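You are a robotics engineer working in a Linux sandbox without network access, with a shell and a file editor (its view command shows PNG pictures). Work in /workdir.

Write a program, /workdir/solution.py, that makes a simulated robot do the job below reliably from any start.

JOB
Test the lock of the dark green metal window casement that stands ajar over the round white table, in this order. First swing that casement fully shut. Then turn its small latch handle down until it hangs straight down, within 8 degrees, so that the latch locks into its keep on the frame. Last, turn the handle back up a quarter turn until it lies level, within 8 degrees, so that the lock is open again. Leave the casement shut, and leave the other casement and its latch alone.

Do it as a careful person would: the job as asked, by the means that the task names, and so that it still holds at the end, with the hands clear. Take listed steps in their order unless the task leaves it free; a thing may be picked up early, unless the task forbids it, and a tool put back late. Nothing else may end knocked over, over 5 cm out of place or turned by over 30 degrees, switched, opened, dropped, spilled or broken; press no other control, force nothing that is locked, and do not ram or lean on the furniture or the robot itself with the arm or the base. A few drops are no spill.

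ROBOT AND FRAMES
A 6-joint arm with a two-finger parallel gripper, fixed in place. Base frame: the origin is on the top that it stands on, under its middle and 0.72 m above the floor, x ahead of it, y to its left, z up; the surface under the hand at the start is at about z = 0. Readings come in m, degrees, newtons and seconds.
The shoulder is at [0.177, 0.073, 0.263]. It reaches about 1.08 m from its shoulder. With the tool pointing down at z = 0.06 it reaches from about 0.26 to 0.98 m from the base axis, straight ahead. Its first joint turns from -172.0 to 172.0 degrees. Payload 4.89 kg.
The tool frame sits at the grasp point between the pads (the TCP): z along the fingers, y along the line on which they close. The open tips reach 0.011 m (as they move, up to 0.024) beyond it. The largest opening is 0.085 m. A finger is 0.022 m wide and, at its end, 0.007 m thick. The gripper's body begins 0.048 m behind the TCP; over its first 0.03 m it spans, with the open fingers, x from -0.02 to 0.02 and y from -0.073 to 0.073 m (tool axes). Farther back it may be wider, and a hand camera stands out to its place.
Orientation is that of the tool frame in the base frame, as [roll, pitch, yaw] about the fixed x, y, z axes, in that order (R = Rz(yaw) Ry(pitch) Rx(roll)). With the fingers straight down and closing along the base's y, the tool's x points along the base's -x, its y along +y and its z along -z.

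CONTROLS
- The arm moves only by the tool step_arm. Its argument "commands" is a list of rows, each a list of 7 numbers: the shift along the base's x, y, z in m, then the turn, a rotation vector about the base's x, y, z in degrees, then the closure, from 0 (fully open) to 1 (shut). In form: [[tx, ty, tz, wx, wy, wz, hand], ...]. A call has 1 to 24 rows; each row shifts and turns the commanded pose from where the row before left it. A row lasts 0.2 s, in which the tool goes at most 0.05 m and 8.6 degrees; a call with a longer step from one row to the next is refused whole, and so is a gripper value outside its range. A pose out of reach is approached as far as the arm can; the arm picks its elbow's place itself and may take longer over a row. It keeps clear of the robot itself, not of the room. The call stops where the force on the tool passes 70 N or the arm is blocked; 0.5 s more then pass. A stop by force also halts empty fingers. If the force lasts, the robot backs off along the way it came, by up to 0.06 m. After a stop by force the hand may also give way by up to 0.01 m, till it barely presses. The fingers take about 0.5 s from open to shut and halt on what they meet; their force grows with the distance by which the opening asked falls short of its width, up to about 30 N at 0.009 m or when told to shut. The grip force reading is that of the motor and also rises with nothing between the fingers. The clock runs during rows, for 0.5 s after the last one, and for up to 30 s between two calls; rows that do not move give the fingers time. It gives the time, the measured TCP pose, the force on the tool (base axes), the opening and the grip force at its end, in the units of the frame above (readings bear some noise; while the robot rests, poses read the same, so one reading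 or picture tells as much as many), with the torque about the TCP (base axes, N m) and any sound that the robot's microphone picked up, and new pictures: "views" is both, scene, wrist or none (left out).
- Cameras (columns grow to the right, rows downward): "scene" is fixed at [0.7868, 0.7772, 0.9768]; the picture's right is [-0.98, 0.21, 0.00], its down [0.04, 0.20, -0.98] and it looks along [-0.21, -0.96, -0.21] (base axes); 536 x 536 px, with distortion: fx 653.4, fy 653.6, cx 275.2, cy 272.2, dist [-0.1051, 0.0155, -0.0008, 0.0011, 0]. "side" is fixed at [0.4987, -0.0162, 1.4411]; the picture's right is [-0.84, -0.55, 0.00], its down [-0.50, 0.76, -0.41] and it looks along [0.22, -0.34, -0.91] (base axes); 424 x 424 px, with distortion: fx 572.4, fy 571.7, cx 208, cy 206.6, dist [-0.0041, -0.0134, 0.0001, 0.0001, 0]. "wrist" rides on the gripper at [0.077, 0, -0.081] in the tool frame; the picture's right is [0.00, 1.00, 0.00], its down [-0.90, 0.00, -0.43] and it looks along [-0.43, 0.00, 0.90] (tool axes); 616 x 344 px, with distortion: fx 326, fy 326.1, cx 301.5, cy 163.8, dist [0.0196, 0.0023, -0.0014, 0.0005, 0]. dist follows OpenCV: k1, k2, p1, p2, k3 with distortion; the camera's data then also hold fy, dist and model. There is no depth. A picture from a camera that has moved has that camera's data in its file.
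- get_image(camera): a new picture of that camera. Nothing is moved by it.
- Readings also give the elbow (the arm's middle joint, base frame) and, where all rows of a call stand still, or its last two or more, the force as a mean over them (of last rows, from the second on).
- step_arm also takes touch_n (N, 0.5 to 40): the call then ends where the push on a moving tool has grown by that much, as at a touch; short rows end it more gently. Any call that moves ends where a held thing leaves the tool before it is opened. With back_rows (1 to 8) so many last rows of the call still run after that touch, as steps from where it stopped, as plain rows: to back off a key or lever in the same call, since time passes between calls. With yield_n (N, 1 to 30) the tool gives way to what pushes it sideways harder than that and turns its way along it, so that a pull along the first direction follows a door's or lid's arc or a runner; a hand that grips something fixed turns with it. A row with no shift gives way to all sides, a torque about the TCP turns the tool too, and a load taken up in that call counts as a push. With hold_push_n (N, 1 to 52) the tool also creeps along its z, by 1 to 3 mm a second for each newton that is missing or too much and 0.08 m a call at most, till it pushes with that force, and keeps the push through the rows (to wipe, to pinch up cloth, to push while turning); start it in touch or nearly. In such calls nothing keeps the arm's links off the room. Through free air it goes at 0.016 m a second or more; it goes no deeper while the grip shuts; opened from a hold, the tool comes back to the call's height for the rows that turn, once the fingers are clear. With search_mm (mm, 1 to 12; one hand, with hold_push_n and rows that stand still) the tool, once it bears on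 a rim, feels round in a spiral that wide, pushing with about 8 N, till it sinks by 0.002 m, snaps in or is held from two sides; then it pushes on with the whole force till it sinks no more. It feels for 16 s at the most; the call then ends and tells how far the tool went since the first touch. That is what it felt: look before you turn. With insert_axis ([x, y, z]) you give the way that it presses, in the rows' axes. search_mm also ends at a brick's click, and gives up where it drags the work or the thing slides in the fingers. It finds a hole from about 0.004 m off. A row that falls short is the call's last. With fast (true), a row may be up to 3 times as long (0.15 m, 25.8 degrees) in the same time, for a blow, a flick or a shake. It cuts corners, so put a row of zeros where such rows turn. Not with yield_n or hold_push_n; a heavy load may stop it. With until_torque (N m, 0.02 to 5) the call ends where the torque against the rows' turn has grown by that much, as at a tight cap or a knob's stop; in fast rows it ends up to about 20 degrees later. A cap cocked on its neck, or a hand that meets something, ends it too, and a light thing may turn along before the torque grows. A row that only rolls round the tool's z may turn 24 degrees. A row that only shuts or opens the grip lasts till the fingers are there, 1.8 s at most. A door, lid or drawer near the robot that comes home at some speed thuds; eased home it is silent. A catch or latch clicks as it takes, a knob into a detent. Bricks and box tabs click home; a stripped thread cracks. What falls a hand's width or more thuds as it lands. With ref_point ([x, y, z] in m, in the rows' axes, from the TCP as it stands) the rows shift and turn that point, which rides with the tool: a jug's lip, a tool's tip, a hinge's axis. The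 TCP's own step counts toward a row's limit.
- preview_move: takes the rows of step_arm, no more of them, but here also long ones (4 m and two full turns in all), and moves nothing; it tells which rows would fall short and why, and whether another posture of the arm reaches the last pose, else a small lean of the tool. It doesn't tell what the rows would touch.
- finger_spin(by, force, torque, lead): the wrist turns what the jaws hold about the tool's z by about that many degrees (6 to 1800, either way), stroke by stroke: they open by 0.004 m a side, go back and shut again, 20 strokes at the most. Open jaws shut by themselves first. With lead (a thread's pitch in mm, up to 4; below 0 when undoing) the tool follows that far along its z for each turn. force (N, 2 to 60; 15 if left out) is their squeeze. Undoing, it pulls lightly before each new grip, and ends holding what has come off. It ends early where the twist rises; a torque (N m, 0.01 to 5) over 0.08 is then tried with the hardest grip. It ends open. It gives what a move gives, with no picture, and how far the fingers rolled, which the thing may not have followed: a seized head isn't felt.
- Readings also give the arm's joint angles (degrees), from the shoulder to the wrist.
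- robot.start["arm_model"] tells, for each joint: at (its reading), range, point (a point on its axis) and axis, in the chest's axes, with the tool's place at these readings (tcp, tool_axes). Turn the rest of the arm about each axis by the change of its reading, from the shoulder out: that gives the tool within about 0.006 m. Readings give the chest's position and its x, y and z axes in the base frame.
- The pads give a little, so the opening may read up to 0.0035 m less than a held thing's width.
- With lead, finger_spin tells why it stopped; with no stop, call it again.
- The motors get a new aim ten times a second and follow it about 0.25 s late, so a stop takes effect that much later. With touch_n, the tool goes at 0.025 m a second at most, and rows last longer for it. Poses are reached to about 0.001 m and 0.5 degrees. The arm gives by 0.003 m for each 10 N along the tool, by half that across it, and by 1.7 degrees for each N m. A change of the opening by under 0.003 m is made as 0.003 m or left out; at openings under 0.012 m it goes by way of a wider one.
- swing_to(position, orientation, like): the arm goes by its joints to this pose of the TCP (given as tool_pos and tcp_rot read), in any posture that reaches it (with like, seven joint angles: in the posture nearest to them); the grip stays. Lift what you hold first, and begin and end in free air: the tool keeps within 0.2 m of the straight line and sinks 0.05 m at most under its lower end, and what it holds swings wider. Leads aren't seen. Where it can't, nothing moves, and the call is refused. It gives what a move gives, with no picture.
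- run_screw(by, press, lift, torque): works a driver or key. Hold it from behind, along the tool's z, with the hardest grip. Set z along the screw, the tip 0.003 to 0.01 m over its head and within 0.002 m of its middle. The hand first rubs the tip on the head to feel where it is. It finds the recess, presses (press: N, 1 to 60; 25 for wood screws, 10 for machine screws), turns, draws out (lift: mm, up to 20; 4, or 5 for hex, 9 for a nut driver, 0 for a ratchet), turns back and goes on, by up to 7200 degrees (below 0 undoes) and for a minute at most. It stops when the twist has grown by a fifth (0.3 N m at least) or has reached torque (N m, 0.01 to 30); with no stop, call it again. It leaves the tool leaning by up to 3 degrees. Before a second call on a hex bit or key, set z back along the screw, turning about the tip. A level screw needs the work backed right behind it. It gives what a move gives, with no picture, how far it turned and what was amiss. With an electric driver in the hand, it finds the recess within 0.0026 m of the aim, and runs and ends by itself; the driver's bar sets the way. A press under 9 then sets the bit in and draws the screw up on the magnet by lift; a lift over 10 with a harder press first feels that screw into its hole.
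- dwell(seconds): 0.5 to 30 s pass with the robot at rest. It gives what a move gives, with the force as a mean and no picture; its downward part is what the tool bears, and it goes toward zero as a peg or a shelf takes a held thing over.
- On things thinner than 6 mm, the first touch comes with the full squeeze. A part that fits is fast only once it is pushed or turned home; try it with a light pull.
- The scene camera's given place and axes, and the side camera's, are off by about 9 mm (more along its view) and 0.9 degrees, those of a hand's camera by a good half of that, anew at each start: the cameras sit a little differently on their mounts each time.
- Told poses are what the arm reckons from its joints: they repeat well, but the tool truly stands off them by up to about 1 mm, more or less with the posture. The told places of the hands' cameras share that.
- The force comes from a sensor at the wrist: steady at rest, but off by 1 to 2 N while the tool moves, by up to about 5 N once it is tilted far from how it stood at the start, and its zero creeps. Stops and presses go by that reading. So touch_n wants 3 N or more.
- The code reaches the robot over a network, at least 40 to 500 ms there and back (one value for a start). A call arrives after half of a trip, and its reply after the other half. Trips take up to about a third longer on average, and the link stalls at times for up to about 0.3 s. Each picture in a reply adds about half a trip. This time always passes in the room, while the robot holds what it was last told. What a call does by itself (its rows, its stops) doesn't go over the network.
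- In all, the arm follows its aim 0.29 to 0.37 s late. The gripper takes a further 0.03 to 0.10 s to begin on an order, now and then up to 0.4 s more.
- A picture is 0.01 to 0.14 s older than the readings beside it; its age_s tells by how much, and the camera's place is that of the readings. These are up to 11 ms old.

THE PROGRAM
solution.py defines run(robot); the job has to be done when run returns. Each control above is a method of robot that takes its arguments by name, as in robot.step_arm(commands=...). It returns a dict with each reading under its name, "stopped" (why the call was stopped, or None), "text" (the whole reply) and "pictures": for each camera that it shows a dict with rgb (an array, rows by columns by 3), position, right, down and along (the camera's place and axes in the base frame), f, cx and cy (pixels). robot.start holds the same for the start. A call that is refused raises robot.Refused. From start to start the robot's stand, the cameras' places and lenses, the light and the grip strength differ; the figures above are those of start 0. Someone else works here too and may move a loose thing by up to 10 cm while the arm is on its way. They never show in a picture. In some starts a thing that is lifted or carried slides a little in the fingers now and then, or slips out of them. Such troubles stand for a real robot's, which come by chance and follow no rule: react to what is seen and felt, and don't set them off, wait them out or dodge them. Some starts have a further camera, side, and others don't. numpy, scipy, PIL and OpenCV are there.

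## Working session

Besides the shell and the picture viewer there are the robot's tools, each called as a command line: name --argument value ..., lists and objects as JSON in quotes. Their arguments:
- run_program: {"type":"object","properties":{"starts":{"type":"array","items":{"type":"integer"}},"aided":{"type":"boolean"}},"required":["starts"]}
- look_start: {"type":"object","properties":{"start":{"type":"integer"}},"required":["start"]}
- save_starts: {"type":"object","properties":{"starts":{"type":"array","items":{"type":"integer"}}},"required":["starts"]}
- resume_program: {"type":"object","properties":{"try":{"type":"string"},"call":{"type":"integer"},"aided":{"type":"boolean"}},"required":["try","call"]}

Start 0 reads:
time: 0.0
tool_pos: [0.3377, -0.1909, 0.8047]
tcp_rot: [180.0, 0.0, 180.0]
wrist_force: [0.0, 0.0, 0.0]
wrist_torque: [0.0, 0.0, 0.0]
finger_gap: 0.0851
gripper_force: 0.1
joint angles: [-57.9, 8.3, 0.0, 13.8, 22.2, 90.0, -57.9]
elbow: [0.0979, -0.0478, 0.6841]
chest position: [0.0001, -0.0, 0.2629]
chest axes: [[1.0, -0.0002, 0.0], [0.0002, 1.0, 0.0], [0.0, 0.0, 1.0]]
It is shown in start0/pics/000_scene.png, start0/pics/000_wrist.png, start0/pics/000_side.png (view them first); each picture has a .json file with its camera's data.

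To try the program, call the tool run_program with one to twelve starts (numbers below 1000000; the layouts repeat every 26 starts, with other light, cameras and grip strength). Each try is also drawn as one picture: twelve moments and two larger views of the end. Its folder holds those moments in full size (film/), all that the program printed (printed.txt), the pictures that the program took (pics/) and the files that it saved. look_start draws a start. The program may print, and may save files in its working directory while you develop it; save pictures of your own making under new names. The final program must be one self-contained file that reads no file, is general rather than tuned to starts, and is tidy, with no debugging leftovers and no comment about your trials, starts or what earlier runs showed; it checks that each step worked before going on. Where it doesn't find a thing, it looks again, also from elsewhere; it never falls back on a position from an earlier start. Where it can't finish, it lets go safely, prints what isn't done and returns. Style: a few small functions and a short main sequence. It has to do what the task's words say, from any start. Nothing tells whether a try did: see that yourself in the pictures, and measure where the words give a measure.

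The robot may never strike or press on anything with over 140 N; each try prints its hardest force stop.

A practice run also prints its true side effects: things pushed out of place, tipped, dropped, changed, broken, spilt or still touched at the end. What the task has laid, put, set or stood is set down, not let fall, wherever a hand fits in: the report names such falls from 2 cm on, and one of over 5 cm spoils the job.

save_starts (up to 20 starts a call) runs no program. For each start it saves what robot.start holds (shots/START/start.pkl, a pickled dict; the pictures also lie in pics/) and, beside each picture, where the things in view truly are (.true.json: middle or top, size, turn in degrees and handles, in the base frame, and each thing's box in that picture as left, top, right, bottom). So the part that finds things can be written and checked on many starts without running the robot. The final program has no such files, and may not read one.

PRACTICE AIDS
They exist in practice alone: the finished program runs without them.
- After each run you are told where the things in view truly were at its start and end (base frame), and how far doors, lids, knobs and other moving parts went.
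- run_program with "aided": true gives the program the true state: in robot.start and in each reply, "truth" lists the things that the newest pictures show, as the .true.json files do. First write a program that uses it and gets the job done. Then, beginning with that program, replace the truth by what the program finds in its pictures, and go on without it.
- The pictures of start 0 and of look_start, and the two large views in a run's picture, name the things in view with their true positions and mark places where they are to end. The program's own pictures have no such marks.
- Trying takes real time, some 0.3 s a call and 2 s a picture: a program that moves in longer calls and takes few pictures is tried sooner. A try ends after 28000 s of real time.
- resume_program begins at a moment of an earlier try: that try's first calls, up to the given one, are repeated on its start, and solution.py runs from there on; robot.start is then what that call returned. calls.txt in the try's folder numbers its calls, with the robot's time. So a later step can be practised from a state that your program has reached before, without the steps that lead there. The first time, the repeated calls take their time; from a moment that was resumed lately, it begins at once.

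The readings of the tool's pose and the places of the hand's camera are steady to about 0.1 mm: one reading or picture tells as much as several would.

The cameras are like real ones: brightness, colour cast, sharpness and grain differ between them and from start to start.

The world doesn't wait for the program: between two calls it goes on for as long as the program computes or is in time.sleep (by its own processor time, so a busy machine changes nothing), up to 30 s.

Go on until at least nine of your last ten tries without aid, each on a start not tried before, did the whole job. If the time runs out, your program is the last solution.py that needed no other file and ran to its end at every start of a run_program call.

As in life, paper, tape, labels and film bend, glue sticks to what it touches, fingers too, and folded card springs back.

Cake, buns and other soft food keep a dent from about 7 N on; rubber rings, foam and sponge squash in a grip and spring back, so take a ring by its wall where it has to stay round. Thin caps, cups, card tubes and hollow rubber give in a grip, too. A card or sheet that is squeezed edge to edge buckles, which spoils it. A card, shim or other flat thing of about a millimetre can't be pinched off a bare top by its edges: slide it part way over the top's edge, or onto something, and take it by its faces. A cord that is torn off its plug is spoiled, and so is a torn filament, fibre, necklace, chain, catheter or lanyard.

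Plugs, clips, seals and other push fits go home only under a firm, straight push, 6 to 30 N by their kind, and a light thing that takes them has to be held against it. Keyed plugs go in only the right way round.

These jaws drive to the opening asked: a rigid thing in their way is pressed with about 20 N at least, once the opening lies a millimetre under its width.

```bash
cd /workdir; ls -laR . | head -50; for f in start0/pics/*.json; do echo $f; cat $f; echo; done
```

```text
.:
total 16
drwxr-xr-x  4 agent agent 4096 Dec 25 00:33 .
drwxr-xr-x 22 root  root  4096 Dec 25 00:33 ..
drwxr-xr-x  2 agent agent 4096 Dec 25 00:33 pics
drwxr-xr-x  3 agent agent 4096 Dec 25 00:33 start0

./pics:
total 8
drwxr-xr-x 2 agent agent 4096 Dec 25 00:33 .
drwxr-xr-x 4 agent agent 4096 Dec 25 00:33 ..

./start0:
total 12
drwxr-xr-x 3 agent agent 4096 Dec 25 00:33 .
drwxr-xr-x 4 agent agent 4096 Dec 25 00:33 ..
drwxr-xr-x 2 agent agent 4096 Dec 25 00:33 pics

./start0/pics:
total 1060
drwxr-xr-x 2 agent agent   4096 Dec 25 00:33 .
drwxr-xr-x 3 agent agent   4096 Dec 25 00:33 ..
-rw-r--r-- 1 agent agent    274 Jan  1  1970 000_scene.json
-rw-r--r-- 1 agent agent 415041 Jan  1  1970 000_scene.png
-rw-r--r-- 1 agent agent    277 Jan  1  1970 000_side.json
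-rw-r--r-- 1 agent agent 298177 Jan  1  1970 000_side.png
-rw-r--r-- 1 agent agent    273 Jan  1  1970 000_wrist.json
-rw-r--r-- 1 agent agent 347022 Jan  1  1970 000_wrist.png
start0/pics/000_scene.json
{"position": [0.7868, 0.7772, 0.9768], "right": [-0.9768, 0.214, 0.0], "down": [0.0449, 0.205, -0.9777], "along": [-0.2092, -0.9551, -0.2099], "f": 653.4, "cx": 275.2, "cy": 272.2, "fy": 653.6, "dist": [-0.1051, 0.0155, -0.0008, 0.0011, 0], "model": "radial", "age_s": 0.12}
start0/pics/000_side.json
{"position": [0.4987, -0.0162, 1.4411], "right": [-0.8371, -0.547, 0.0], "down": [-0.4993, 0.7641, -0.4086], "along": [0.2235, -0.342, -0.9127], "f": 572.4, "cx": 208.0, "cy": 206.6, "fy": 571.7, "dist": [-0.0041, -0.0134, 0.0001, 0.0001, 0], "model": "radial", "age_s": 0.101}
start0/pics/000_wrist.json
{"position": [0.261, -0.1911, 0.8869], "right": [-0.0009, 1.0, -0.0001], "down": [0.9027, 0.0008, 0.4302], "along": [0.4302, 0.0003, -0.9027], "f": 326.0, "cx": 301.5, "cy": 163.8, "fy": 326.1, "dist": [0.0196, 0.0023, -0.0014, 0.0005, 0], "model": "radial", "age_s": 0.11}
```

View /workdir/start0/pics/000_scene.png

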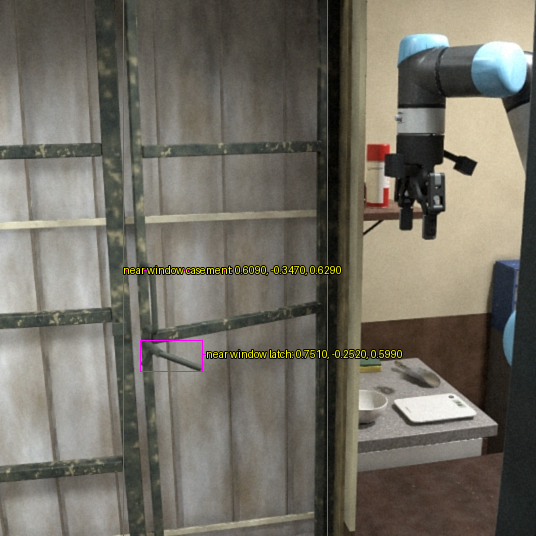

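View /workdir/start0/pics/000_wrist.png

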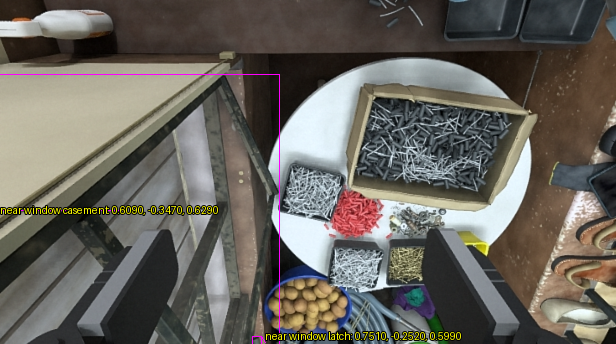

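View /workdir/start0/pics/000_side.png

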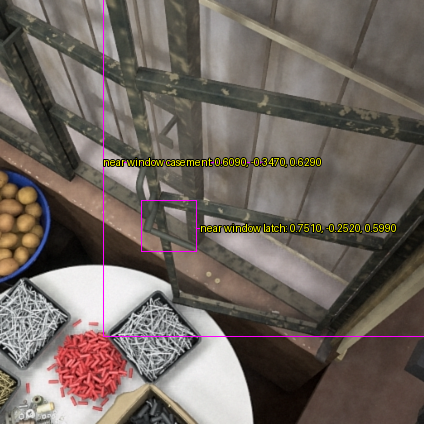

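save_starts --starts '[0,1,2,3,4,5,6,7,8,9,10,11,12]'

```text
shots/0: start.pkl, pics/000_scene.true.json, pics/000_wrist.true.json, pics/000_side.true.json
shots/1: start.pkl, pics/000_scene.true.json, pics/000_wrist.true.json, pics/000_side.true.json
shots/2: start.pkl, pics/000_scene.true.json, pics/000_wrist.true.json, pics/000_side.true.json
shots/3: start.pkl, pics/000_scene.true.json, pics/000_wrist.true.json, pics/000_side.true.json
shots/4: start.pkl, pics/000_scene.true.json, pics/000_wrist.true.json, pics/000_side.true.json
shots/5: start.pkl, pics/000_scene.true.json, pics/000_wrist.true.json, pics/000_side.true.json
shots/6: start.pkl, pics/000_scene.true.json, pics/000_wrist.true.json, pics/000_side.true.json
shots/7: start.pkl, pics/000_scene.true.json, pics/000_wrist.true.json, pics/000_side.true.json
shots/8: start.pkl, pics/000_scene.true.json, pics/000_wrist.true.json, pics/000_side.true.json
shots/9: start.pkl, pics/000_scene.true.json, pics/000_wrist.true.json, pics/000_side.true.json
shots/10: start.pkl, pics/000_scene.true.json, pics/000_wrist.true.json, pics/000_side.true.json
shots/11: start.pkl, pics/000_scene.true.json, pics/000_wrist.true.json, pics/000_side.true.json
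shots/12: start.pkl, pics/000_scene.true.json, pics/000_wrist.true.json, pics/000_side.true.json
```

```bash
cd /workdir; ls -R shots | head -40; nproc; free -g; python3 -c "import cv2, scipy, numpy; print(cv2.__version__, scipy.__version__, numpy.__version__)"; pip list 2>/dev/null | head -50
```

```text
shots:
0
1
10
11
12
2
3
4
5
6
7
8
9

shots/0:
pics
start.pkl

shots/0/pics:
000_scene.json
000_scene.png
000_scene.true.json
000_side.json
000_side.png
000_side.true.json
000_wrist.json
000_wrist.png
000_wrist.true.json

shots/1:
pics
start.pkl

shots/1/pics:
000_scene.json
000_scene.png
000_scene.true.json
000_side.json
000_side.png
2
               total        used        free      shared  buff/cache   available
Mem:               3           0           3           0           0           3
Swap:              0           0           0
4.12.0 1.16.1 2.3.5
```

```bash
cd /workdir; for f in shots/0/pics/*.true.json; do echo $f; cat $f; echo; done; python3 -c "
import pickle
d=pickle.load(open('shots/0/start.pkl','rb'))
for k,v in d.items():
    if k=='pictures':
        for c,p in v.items(): print(c,{a:(b if a!='rgb' else b.shape) for a,b in p.items()})
    else: print(k,':',v)
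"
```

```text
shots/0/pics/000_scene.true.json
{"time_s": 0.0, "things": [{"name": "near window casement", "centre": [0.609, -0.347, 0.629], "handles": [[0.763, -0.242, 0.695]], "moves": "turns", "axis": [0.0, 0.0, 1.0], "pivot": [0.424, -0.394, 0.28], "now": 19.8, "shut_open": [0.0, 50.0], "box": [123, -10, 327, 554]}, {"name": "near window latch", "centre": [0.751, -0.252, 0.599], "handles": [[0.715, -0.251, 0.583]], "moves": "turns", "axis": [-0.34, 0.94, 0.0], "pivot": [0.767, -0.256, 0.61], "now": 60.0, "shut_open": [0.0, 90.0], "box": [140, 340, 202, 371]}]}
shots/0/pics/000_side.true.json
{"time_s": 0.0, "things": [{"name": "near window casement", "centre": [0.609, -0.347, 0.629], "handles": [[0.763, -0.242, 0.695]], "moves": "turns", "axis": [0.0, 0.0, 1.0], "pivot": [0.424, -0.394, 0.28], "now": 19.8, "shut_open": [0.0, 50.0], "box": [103, -12, 426, 336]}, {"name": "near window latch", "centre": [0.751, -0.252, 0.599], "handles": [[0.715, -0.251, 0.583]], "moves": "turns", "axis": [-0.34, 0.94, 0.0], "pivot": [0.767, -0.256, 0.61], "now": 60.0, "shut_open": [0.0, 90.0], "box": [141, 200, 196, 251]}]}
shots/0/pics/000_wrist.true.json
{"time_s": 0.0, "things": [{"name": "near window casement", "centre": [0.609, -0.347, 0.629], "handles": [[0.763, -0.242, 0.695]], "moves": "turns", "axis": [0.0, 0.0, 1.0], "pivot": [0.424, -0.394, 0.28], "now": 19.8, "shut_open": [0.0, 50.0], "box": [-28, 74, 279, 349]}, {"name": "near window latch", "centre": [0.751, -0.252, 0.599], "handles": [[0.715, -0.251, 0.583]], "moves": "turns", "axis": [-0.34, 0.94, 0.0], "pivot": [0.767, -0.256, 0.61], "now": 60.0, "shut_open": [0.0, 90.0], "box": [252, 336, 261, 345]}]}
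stopped : None
text : time: 0.0
tool_pos: [0.3377, -0.1909, 0.8047]
tcp_rot: [180.0, 0.0, 180.0]
wrist_force: [0.0, 0.0, 0.0]
wrist_torque: [0.0, 0.0, 0.0]
finger_gap: 0.0851
gripper_force: 0.1
joint angles: [-57.9, 8.3, 0.0, 13.8, 22.2, 90.0, -57.9]
elbow: [0.0979, -0.0478, 0.6841]
chest position: [0.0001, -0.0, 0.2629]
chest axes: [[1.0, -0.0002, 0.0], [0.0002, 1.0, 0.0], [0.0, 0.0, 1.0]]
time : 0.0
tool_pos : [0.3377, -0.1909, 0.8047]
tcp_rot : [180.0, 0.0, 180.0]
wrist_force : [0.0, 0.0, 0.0]
wrist_torque : [0.0, 0.0, 0.0]
finger_gap : 0.0851
gripper_force : 0.1
joint angles : [-57.9, 8.3, 0.0, 13.8, 22.2, 90.0, -57.9]
elbow : [0.0979, -0.0478, 0.6841]
chest position : [0.0001, -0.0, 0.2629]
chest axes : [[1.0, -0.0002, 0.0], [0.0002, 1.0, 0.0], [0.0, 0.0, 1.0]]
scene {'position': array([0.7868, 0.7772, 0.9768]), 'right': array([-0.9768,  0.214 ,  0.    ]), 'down': array([ 0.0449,  0.205 , -0.9777]), 'along': array([-0.2092, -0.9551, -0.2099]), 'f': 653.4, 'cx': 275.2, 'cy': 272.2, 'fy': 653.6, 'dist': array([-0.1051,  0.0155, -0.0008,  0.0011,  0.    ]), 'model': 'radial', 'age_s': 0.12, 'rgb': (536, 536, 3)}
wrist {'position': array([ 0.261 , -0.1911,  0.8869]), 'right': array([-9.e-04,  1.e+00, -1.e-04]), 'down': array([9.027e-01, 8.000e-04, 4.302e-01]), 'along': array([ 4.302e-01,  3.000e-04, -9.027e-01]), 'f': 326.0, 'cx': 301.5, 'cy': 163.8, 'fy': 326.1, 'dist': array([ 0.0196,  0.0023, -0.0014,  0.0005,  0.    ]), 'model': 'radial', 'age_s': 0.11, 'rgb': (344, 616, 3)}
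side {'position': array([ 0.4987, -0.0162,  1.4411]), 'right': array([-0.8371, -0.547 ,  0.    ]), 'down': array([-0.4993,  0.7641, -0.4086]), 'along': array([ 0.2235, -0.342 , -0.9127]), 'f': 572.4, 'cx': 208.0, 'cy': 206.6, 'fy': 571.7, 'dist': array([-0.0041, -0.0134,  0.0001,  0.0001,  0.    ]), 'model': 'radial', 'age_s': 0.101, 'rgb': (424, 424, 3)}
arm_model : {'at': [-57.94, 8.3, 0.0, 13.84, 22.17, 89.99, -57.92], 'range': [[-170.0, 170.0], [-95.0, 112.0], [0.0, 0.0], [2.0, 164.0], [-66.0, 273.0], [-170.0, 170.0], [-175.0, 175.0]], 'point': [[0.06, 0.0, 0.0], [0.177, 0.0733, 0.0], [0.177, 0.0733, 0.0], [0.0985, -0.0483, 0.4206], [0.1769, -0.1734, 0.7837], [0.2845, -0.106, 0.7837], [0.3376, -0.1908, 0.6838]], 'axis': [[0.0, 0.0, 1.0], [0.8475, 0.5308, 0.0], [0.0, 0.0, 0.0], [0.8475, 0.5308, 0.0], [-0.8475, -0.5308, 0.0], [-0.5308, 0.8475, -0.0006], [0.0005, -0.0004, -1.0]], 'slides': [False, False, False, False, False, False, False], 'tcp': [0.3377, -0.1908, 0.5417], 'tool_axes': [[-1.0, 0.0003, -0.0005], [0.0003, 1.0, -0.0004], [0.0005, -0.0004, -1.0]]}
```

save_starts --starts '[13,14,15,16,17,18,19,20,21,22,23,24,25]'

```text
shots/13: start.pkl, pics/000_scene.true.json, pics/000_wrist.true.json, pics/000_side.true.json
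shots/14: start.pkl, pics/000_scene.true.json, pics/000_wrist.true.json, pics/000_side.true.json
shots/15: start.pkl, pics/000_scene.true.json, pics/000_wrist.true.json, pics/000_side.true.json
shots/16: start.pkl, pics/000_scene.true.json, pics/000_wrist.true.json, pics/000_side.true.json
shots/17: start.pkl, pics/000_scene.true.json, pics/000_wrist.true.json, pics/000_side.true.json
shots/18: start.pkl, pics/000_scene.true.json, pics/000_wrist.true.json, pics/000_side.true.json
shots/19: start.pkl, pics/000_scene.true.json, pics/000_wrist.true.json, pics/000_side.true.json
shots/20: start.pkl, pics/000_scene.true.json, pics/000_wrist.true.json, pics/000_side.true.json
shots/21: start.pkl, pics/000_scene.true.json, pics/000_wrist.true.json, pics/000_side.true.json
shots/22: start.pkl, pics/000_scene.true.json, pics/000_wrist.true.json, pics/000_side.true.json
shots/23: start.pkl, pics/000_scene.true.json, pics/000_wrist.true.json, pics/000_side.true.json
shots/24: start.pkl, pics/000_scene.true.json, pics/000_wrist.true.json, pics/000_side.true.json
shots/25: start.pkl, pics/000_scene.true.json, pics/000_wrist.true.json, pics/000_side.true.json
```

```bash
cd /workdir; python3 -c "
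import pickle, json, numpy as np, cv2
np.set_printoptions(precision=3,suppress=True,linewidth=200)
for s in range(26):
    d=pickle.load(open(f'shots/{s}/start.pkl','rb'))
    t=json.load(open(f'shots/{s}/pics/000_scene.true.json'))['things']
    print(s,d['tool_pos'],d['tcp_rot'],d['joint angles'],list(d['pictures']))
    for c in ('scene','side'):
        if c in d['pictures']:
            p=d['pictures'][c]; print('    ',c,p['position'],p['along'],p['f'],p['rgb'].shape)
    for x in t: print('    ',x['name'],x.get('pivot'),x.get('axis'),x.get('now'),x.get('handles'),x['centre'])
for c in ('scene','side','wrist'):
    ims=[]
    for s in range(26):
        im=cv2.imread(f'shots/{s}/pics/000_{c}.png')
        if im is None: im=np.zeros((100,100,3),np.uint8)
        im=cv2.resize(im,(400,400) if c!='wrist' else (480,270),interpolation=cv2.INTER_AREA)
        cv2.putText(im,str(s),(5,25),0,0.9,(0,255,255),2)
        ims.append(im)
    while len(ims)%4: ims.append(ims[0]*0)
    rows=[np.hstack(ims[i:i+4]) for i in range(0,len(ims),4)]
    cv2.imwrite(f'pics/all_{c}_a.png',np.vstack(rows[:4])); cv2.imwrite(f'pics/all_{c}_b.png',np.vstack(rows[4:]))
"
```

```text
0 [0.3377, -0.1909, 0.8047] [180.0, 0.0, 180.0] [-57.9, 8.3, 0.0, 13.8, 22.2, 90.0, -57.9] ['scene', 'wrist', 'side']
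     scene [0.787 0.777 0.977] [-0.209 -0.955 -0.21 ] 653.4 (536, 536, 3)
     side [ 0.499 -0.016  1.441] [ 0.224 -0.342 -0.913] 572.4 (424, 424, 3)
     near window casement [0.424, -0.394, 0.28] [0.0, 0.0, 1.0] 19.8 [[0.763, -0.242, 0.695]] [0.609, -0.347, 0.629]
     near window latch [0.767, -0.256, 0.61] [-0.34, 0.94, 0.0] 60.0 [[0.715, -0.251, 0.583]] [0.751, -0.252, 0.599]
1 [0.2315, 0.3113, 0.8044] [-180.0, 0.0, 180.0] [39.0, 14.2, 0.0, 4.4, 18.6, 90.0, 38.9] ['scene', 'wrist', 'side']
     scene [0.594 1.036 0.884] [-0.071 -0.982 -0.173] 483.8 (536, 536, 3)
     side [0.517 0.469 1.492] [-0.002 -0.268 -0.964] 424.7 (424, 424, 3)
     near window casement [0.614, -0.014, 0.28] [0.0, 0.0, 1.0] 19.8 [[0.746, 0.333, 0.695]] [0.711, 0.15, 0.629]
     near window latch [0.758, 0.327, 0.61] [-0.91, 0.43, 0.0] 60.0 [[0.718, 0.293, 0.583]] [0.744, 0.317, 0.599]
2 [0.381, -0.0754, 0.805] [-179.9, 0.2, -179.9] [-37.2, 6.6, 0.0, 16.1, 22.9, 90.0, -37.4] ['scene', 'wrist', 'side']
     scene [0.668 0.86  0.973] [ 0.008 -0.943 -0.332] 609.6 (536, 536, 3)
     side [0.361 0.23  1.489] [ 0.451 -0.01  -0.893] 572.4 (424, 424, 3)
     near window casement [0.649, -0.049, 0.28] [0.0, 0.0, 1.0] 19.8 [[0.781, 0.298, 0.695]] [0.747, 0.115, 0.629]
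     near window latch [0.794, 0.292, 0.61] [-0.91, 0.43, 0.0] 60.0 [[0.754, 0.258, 0.583]] [0.78, 0.282, 0.599]
3 [0.382, -0.0701, 0.8048] [-179.9, 0.1, 180.0] [-36.3, 6.6, 0.0, 16.2, 22.9, 90.0, -36.3] ['scene', 'wrist', 'side']
     scene [0.985 0.373 0.876] [-0.555 -0.814 -0.175] 557.0 (536, 536, 3)
     side [0.457 0.005 1.43 ] [ 0.284 -0.366 -0.886] 572.4 (424, 424, 3)
     near window casement [0.424, -0.394, 0.28] [0.0, 0.0, 1.0] 19.8 [[0.763, -0.242, 0.695]] [0.609, -0.347, 0.629]
     near window latch [0.767, -0.256, 0.61] [-0.34, 0.94, 0.0] 60.0 [[0.715, -0.251, 0.583]] [0.751, -0.252, 0.599]
4 [0.3845, 0.0497, 0.8049] [180.0, 0.1, 179.9] [-15.3, 6.5, 0.0, 16.3, 22.8, 90.0, -15.3] ['scene', 'wrist', 'side']
     scene [1.005 1.12  1.132] [-0.32  -0.859 -0.399] 653.4 (536, 536, 3)
     side [0.378 0.297 1.453] [ 0.415 -0.054 -0.908] 572.4 (424, 424, 3)
     near window casement [0.614, -0.014, 0.28] [0.0, 0.0, 1.0] 19.8 [[0.746, 0.333, 0.695]] [0.711, 0.15, 0.629]
     near window latch [0.759, 0.327, 0.61] [-0.9, 0.43, 0.0] 60.0 [[0.718, 0.293, 0.583]] [0.744, 0.317, 0.599]
5 [0.3705, 0.1152, 0.8042] [180.0, -0.2, 179.9] [-3.5, 7.1, 0.0, 15.7, 22.6, 90.0, -3.4] ['scene', 'wrist', 'side']
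     scene [0.912 0.79  1.04 ] [-0.33  -0.828 -0.453] 643.5 (536, 536, 3)
     side [0.34  0.227 1.428] [ 0.508 -0.007 -0.861] 572.4 (424, 424, 3)
     near window casement [0.649, -0.049, 0.28] [0.0, 0.0, 1.0] 19.8 [[0.781, 0.298, 0.695]] [0.747, 0.115, 0.629]
     near window latch [0.794, 0.292, 0.61] [-0.91, 0.43, 0.0] 60.0 [[0.754, 0.258, 0.583]] [0.78, 0.282, 0.599]
6 [0.351, -0.165, 0.8047] [180.0, 0.0, -179.9] [-53.2, 7.8, 0.0, 14.5, 22.3, 90.0, -53.2] ['scene', 'wrist', 'side']
     scene [1.133 0.101 1.044] [-0.725 -0.513 -0.461] 653.4 (536, 536, 3)
     side [ 0.704 -0.041  1.435] [-0.166 -0.24  -0.957] 534.1 (424, 424, 3)
     near window casement [0.424, -0.394, 0.28] [0.0, 0.0, 1.0] 19.8 [[0.763, -0.242, 0.695]] [0.609, -0.347, 0.629]
     near window latch [0.767, -0.256, 0.61] [-0.34, 0.94, 0.0] 60.0 [[0.715, -0.251, 0.583]] [0.751, -0.252, 0.599]
7 [0.3727, -0.1088, 0.8045] [180.0, 0.0, -179.9] [-43.1, 7.0, 0.0, 15.8, 22.7, 90.0, -43.1] ['scene', 'wrist', 'side']
     scene [0.902 0.791 1.034] [-0.327 -0.826 -0.459] 639.4 (536, 536, 3)
     side [0.427 0.25  1.526] [ 0.284  0.012 -0.959] 572.4 (424, 424, 3)
     near window casement [0.614, -0.014, 0.28] [0.0, 0.0, 1.0] 19.8 [[0.746, 0.333, 0.695]] [0.711, 0.15, 0.629]
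     near window latch [0.758, 0.327, 0.61] [-0.91, 0.43, 0.0] 60.0 [[0.718, 0.293, 0.583]] [0.744, 0.317, 0.599]
8 [0.2651, 0.2831, 0.8047] [-180.0, 0.1, 180.0] [31.6, 11.8, 0.0, 8.6, 20.4, 90.0, 31.6] ['scene', 'wrist', 'side']
     scene [0.798 0.977 0.861] [-0.264 -0.953 -0.147] 490.5 (536, 536, 3)
     side [0.59  0.507 1.473] [-0.04  -0.336 -0.941] 414.3 (424, 424, 3)
     near window casement [0.649, -0.049, 0.28] [0.0, 0.0, 1.0] 19.8 [[0.781, 0.297, 0.695]] [0.747, 0.115, 0.629]
     near window latch [0.794, 0.291, 0.61] [-0.9, 0.43, 0.0] 60.0 [[0.754, 0.258, 0.583]] [0.78, 0.282, 0.599]
9 [0.3876, -0.0202, 0.8046] [180.0, 0.0, -180.0] [-27.6, 6.4, 0.0, 16.5, 22.9, 90.0, -27.6] ['scene', 'wrist', 'side']
     scene [1.554 0.141 1.107] [-0.875 -0.325 -0.36 ] 653.4 (536, 536, 3)
     side [ 0.827 -0.033  1.426] [-0.307 -0.199 -0.931] 488.4 (424, 424, 3)
     near window casement [0.424, -0.394, 0.28] [0.0, 0.0, 1.0] 19.8 [[0.763, -0.242, 0.695]] [0.609, -0.347, 0.629]
     near window latch [0.767, -0.256, 0.61] [-0.34, 0.94, 0.0] 60.0 [[0.715, -0.251, 0.583]] [0.751, -0.252, 0.599]
10 [0.3062, 0.2384, 0.8047] [179.9, 0.0, -180.0] [21.0, 9.7, 0.0, 11.8, 21.5, 90.0, 21.0] ['scene', 'wrist', 'side']
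     scene [0.943 0.862 0.947] [-0.443 -0.846 -0.296] 605.5 (536, 536, 3)
     side [0.737 0.427 1.451] [-0.206 -0.236 -0.95 ] 572.4 (424, 424, 3)
     near window casement [0.614, -0.014, 0.28] [0.0, 0.0, 1.0] 19.8 [[0.746, 0.333, 0.695]] [0.711, 0.15, 0.629]
     near window latch [0.758, 0.327, 0.61] [-0.91, 0.43, 0.0] 60.0 [[0.718, 0.293, 0.583]] [0.744, 0.317, 0.599]
11 [0.34, 0.1864, 0.8047] [180.0, 0.0, 180.0] [10.2, 8.2, 0.0, 14.0, 22.2, 90.0, 10.2] ['scene', 'wrist', 'side']
     scene [0.75  0.915 0.915] [-0.156 -0.959 -0.236] 541.9 (536, 536, 3)
     side [0.743 0.445 1.441] [-0.162 -0.317 -0.934] 522.0 (424, 424, 3)
     near window casement [0.649, -0.049, 0.28] [0.0, 0.0, 1.0] 19.8 [[0.781, 0.298, 0.695]] [0.747, 0.115, 0.629]
     near window latch [0.794, 0.292, 0.61] [-0.91, 0.43, 0.0] 60.0 [[0.754, 0.258, 0.583]] [0.78, 0.282, 0.599]
12 [0.372, -0.1117, 0.8043] [180.0, 0.0, 179.9] [-43.5, 7.0, 0.0, 15.7, 22.6, 90.0, -43.4] ['scene', 'wrist', 'side']
     scene [0.851 0.423 0.858] [-0.389 -0.909 -0.148] 577.0 (536, 536, 3)
     side [ 0.694 -0.027  1.435] [-0.092 -0.277 -0.957] 572.4 (424, 424, 3)
     near window casement [0.424, -0.394, 0.28] [0.0, 0.0, 1.0] 19.8 [[0.763, -0.242, 0.695]] [0.609, -0.347, 0.629]
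     near window latch [0.767, -0.256, 0.61] [-0.34, 0.94, 0.0] 60.0 [[0.715, -0.251, 0.583]] [0.751, -0.252, 0.599]
13 [0.352, 0.1622, 0.8047] [180.0, 0.0, -179.9] [5.4, 7.7, 0.0, 14.6, 22.4, 90.0, 5.3] ['scene', 'wrist', 'side']
     scene [0.705 0.896 0.986] [-0.111 -0.929 -0.353] 582.8 (536, 536, 3)
     side [0.516 0.156 1.474] [ 0.202  0.131 -0.971] 572.4 (424, 424, 3)
     near window casement [0.614, -0.014, 0.28] [0.0, 0.0, 1.0] 19.8 [[0.746, 0.333, 0.695]] [0.711, 0.15, 0.629]
     near window latch [0.759, 0.327, 0.61] [-0.9, 0.43, 0.0] 60.0 [[0.718, 0.293, 0.583]] [0.744, 0.317, 0.599]
14 [0.2611, 0.2867, 0.8045] [180.0, 0.0, -179.9] [32.4, 12.0, 0.0, 8.2, 20.2, 90.0, 32.4] ['scene', 'wrist', 'side']
     scene [0.167 0.889 0.881] [ 0.592 -0.793 -0.143] 653.4 (536, 536, 3)
     side [0.493 0.125 1.5  ] [ 0.065  0.228 -0.971] 447.2 (424, 424, 3)
     near window casement [0.649, -0.049, 0.28] [0.0, 0.0, 1.0] 19.8 [[0.781, 0.298, 0.695]] [0.747, 0.115, 0.629]
     near window latch [0.794, 0.292, 0.61] [-0.91, 0.43, 0.0] 60.0 [[0.754, 0.258, 0.583]] [0.78, 0.282, 0.599]
15 [0.4763, 0.2048, 0.5318] [180.0, 0.0, -179.9] [9.4, -5.1, 0.0, 82.2, 77.1, 90.0, 9.4] ['scene', 'wrist', 'side']
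     scene [1.304 0.383 0.857] [-0.818 -0.558 -0.141] 513.3 (536, 536, 3)
     side [0.883 0.063 1.51 ] [-0.273 -0.35  -0.896] 572.4 (424, 424, 3)
     near window casement [0.424, -0.394, 0.28] [0.0, 0.0, 1.0] 19.8 [[0.763, -0.242, 0.695]] [0.609, -0.347, 0.629]
     near window latch [0.767, -0.255, 0.61] [-0.34, 0.94, 0.0] 60.0 [[0.715, -0.251, 0.583]] [0.751, -0.252, 0.599]
16 [0.3435, 0.1805, 0.8048] [180.0, 0.1, -180.0] [9.0, 8.1, 0.0, 14.1, 22.3, 90.0, 9.0] ['scene', 'wrist', 'side']
     scene [0.922 0.823 1.013] [-0.392 -0.824 -0.41 ] 648.7 (536, 536, 3)
     side [0.606 0.498 1.429] [-0.02  -0.325 -0.945] 491.6 (424, 424, 3)
     near window casement [0.614, -0.014, 0.28] [0.0, 0.0, 1.0] 19.8 [[0.746, 0.333, 0.695]] [0.711, 0.15, 0.629]
     near window latch [0.758, 0.327, 0.61] [-0.91, 0.43, 0.0] 60.0 [[0.718, 0.293, 0.583]] [0.744, 0.317, 0.599]
17 [0.3703, -0.1159, 0.8045] [180.0, 0.0, 180.0] [-44.4, 7.0, 0.0, 15.6, 22.7, 90.0, -44.4] ['scene', 'wrist', 'side']
     scene [0.783 0.846 0.955] [-0.121 -0.941 -0.316] 620.6 (536, 536, 3)
     side [0.493 0.227 1.534] [ 0.106 -0.111 -0.988] 392.2 (424, 424, 3)
     near window casement [0.649, -0.049, 0.28] [0.0, 0.0, 1.0] 19.8 [[0.781, 0.298, 0.695]] [0.747, 0.115, 0.629]
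     near window latch [0.794, 0.292, 0.61] [-0.91, 0.43, 0.0] 60.0 [[0.754, 0.258, 0.583]] [0.78, 0.282, 0.599]
18 [0.3803, 0.0773, 0.805] [-180.0, 0.1, -179.9] [-10.4, 6.7, 0.0, 16.0, 22.8, 90.0, -10.5] ['scene', 'wrist', 'side']
     scene [0.851 0.496 1.049] [-0.402 -0.841 -0.364] 512.1 (536, 536, 3)
     side [ 0.782 -0.028  1.473] [-0.181 -0.266 -0.947] 572.4 (424, 424, 3)
     near window casement [0.424, -0.394, 0.28] [0.0, 0.0, 1.0] 19.8 [[0.763, -0.242, 0.695]] [0.609, -0.347, 0.629]
     near window latch [0.767, -0.255, 0.61] [-0.34, 0.94, 0.0] 60.0 [[0.715, -0.251, 0.583]] [0.751, -0.252, 0.599]
19 [0.1998, 0.332, 0.8039] [179.9, 0.1, 180.0] [45.3, 15.5, 0.0, 2.3, 18.0, 90.0, 45.3] ['scene', 'wrist', 'side']
     scene [0.991 0.878 0.971] [-0.541 -0.778 -0.318] 527.4 (536, 536, 3)
     side [0.503 0.563 1.48 ] [ 0.001 -0.38  -0.925] 402.6 (424, 424, 3)
     near window casement [0.614, -0.014, 0.28] [0.0, 0.0, 1.0] 19.8 [[0.746, 0.333, 0.695]] [0.711, 0.15, 0.629]
     near window latch [0.759, 0.327, 0.61] [-0.9, 0.43, 0.0] 60.0 [[0.718, 0.293, 0.583]] [0.744, 0.317, 0.599]
20 [0.3054, 0.2401, 0.8046] [179.9, 0.0, -179.8] [21.3, 9.7, 0.0, 11.8, 21.6, 89.9, 21.1] ['scene', 'wrist', 'side']
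     scene [0.678 0.967 0.878] [-0.099 -0.98  -0.172] 509.6 (536, 536, 3)
     side [0.48  0.135 1.484] [ 0.292  0.092 -0.952] 572.4 (424, 424, 3)
     near window casement [0.649, -0.049, 0.28] [0.0, 0.0, 1.0] 19.8 [[0.781, 0.298, 0.695]] [0.747, 0.115, 0.629]
     near window latch [0.794, 0.292, 0.61] [-0.91, 0.43, 0.0] 60.0 [[0.754, 0.258, 0.583]] [0.78, 0.282, 0.599]
21 [0.388, 0.0019, 0.8046] [-180.0, 0.0, 180.0] [-23.8, 6.4, 0.0, 16.5, 22.9, 90.0, -23.8] ['scene', 'wrist', 'side']
     scene [0.956 0.775 1.012] [-0.408 -0.808 -0.425] 624.9 (536, 536, 3)
     side [0.462 0.069 1.492] [ 0.26   0.269 -0.927] 572.4 (424, 424, 3)
     near window casement [0.614, -0.014, 0.28] [0.0, 0.0, 1.0] 19.8 [[0.746, 0.333, 0.695]] [0.711, 0.15, 0.629]
     near window latch [0.758, 0.327, 0.61] [-0.91, 0.43, 0.0] 60.0 [[0.718, 0.293, 0.583]] [0.744, 0.317, 0.599]
22 [0.3854, -0.0381, 0.8045] [-180.0, -0.1, -180.0] [-30.8, 6.4, 0.0, 16.4, 22.7, 90.1, -30.8] ['scene', 'wrist', 'side']
     scene [0.744 1.222 0.922] [-0.066 -0.983 -0.173] 653.4 (536, 536, 3)
     side [0.508 0.284 1.499] [ 0.115 -0.159 -0.981] 427.2 (424, 424, 3)
     near window casement [0.649, -0.049, 0.28] [0.0, 0.0, 1.0] 19.8 [[0.781, 0.298, 0.695]] [0.747, 0.115, 0.629]
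     near window latch [0.794, 0.292, 0.61] [-0.91, 0.43, 0.0] 60.0 [[0.754, 0.258, 0.583]] [0.78, 0.282, 0.599]
23 [0.3704, 0.1164, 0.8044] [-180.0, 0.0, -180.0] [-3.3, 7.1, 0.0, 15.6, 22.7, 90.0, -3.3] ['scene', 'wrist', 'side']
     scene [0.87  0.81  1.044] [-0.302 -0.831 -0.467] 653.4 (536, 536, 3)
     side [0.454 0.31  1.457] [ 0.276 -0.069 -0.959] 572.4 (424, 424, 3)
     near window casement [0.614, -0.014, 0.28] [0.0, 0.0, 1.0] 19.8 [[0.746, 0.333, 0.695]] [0.711, 0.15, 0.629]
     near window latch [0.759, 0.327, 0.61] [-0.9, 0.43, 0.0] 60.0 [[0.718, 0.293, 0.583]] [0.744, 0.317, 0.599]
24 [0.37, 0.1153, 0.8049] [-179.9, 0.1, 179.9] [-3.4, 7.0, 0.0, 15.6, 22.7, 90.1, -3.3] ['scene', 'wrist', 'side']
     scene [0.316 0.782 1.021] [ 0.499 -0.792 -0.352] 653.4 (536, 536, 3)
     side [0.358 0.224 1.435] [ 0.485 -0.003 -0.875] 572.4 (424, 424, 3)
     near window casement [0.649, -0.049, 0.28] [0.0, 0.0, 1.0] 19.8 [[0.781, 0.297, 0.695]] [0.747, 0.115, 0.629]
     near window latch [0.794, 0.291, 0.61] [-0.9, 0.43, 0.0] 60.0 [[0.754, 0.258, 0.583]] [0.78, 0.282, 0.599]
25 [0.3171, 0.2237, 0.8043] [180.0, 0.0, 180.0] [17.9, 9.2, 0.0, 12.6, 21.8, 90.0, 17.8] ['scene', 'wrist', 'side']
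     scene [0.854 0.877 1.014] [-0.3   -0.874 -0.383] 541.6 (536, 536, 3)
     side [0.51  0.111 1.482] [ 0.254  0.154 -0.955] 572.4 (424, 424, 3)
     near window casement [0.649, -0.049, 0.28] [0.0, 0.0, 1.0] 19.8 [[0.781, 0.298, 0.695]] [0.747, 0.115, 0.629]
     near window latch [0.794, 0.292, 0.61] [-0.91, 0.43, 0.0] 60.0 [[0.754, 0.258, 0.583]] [0.78, 0.282, 0.599]
```

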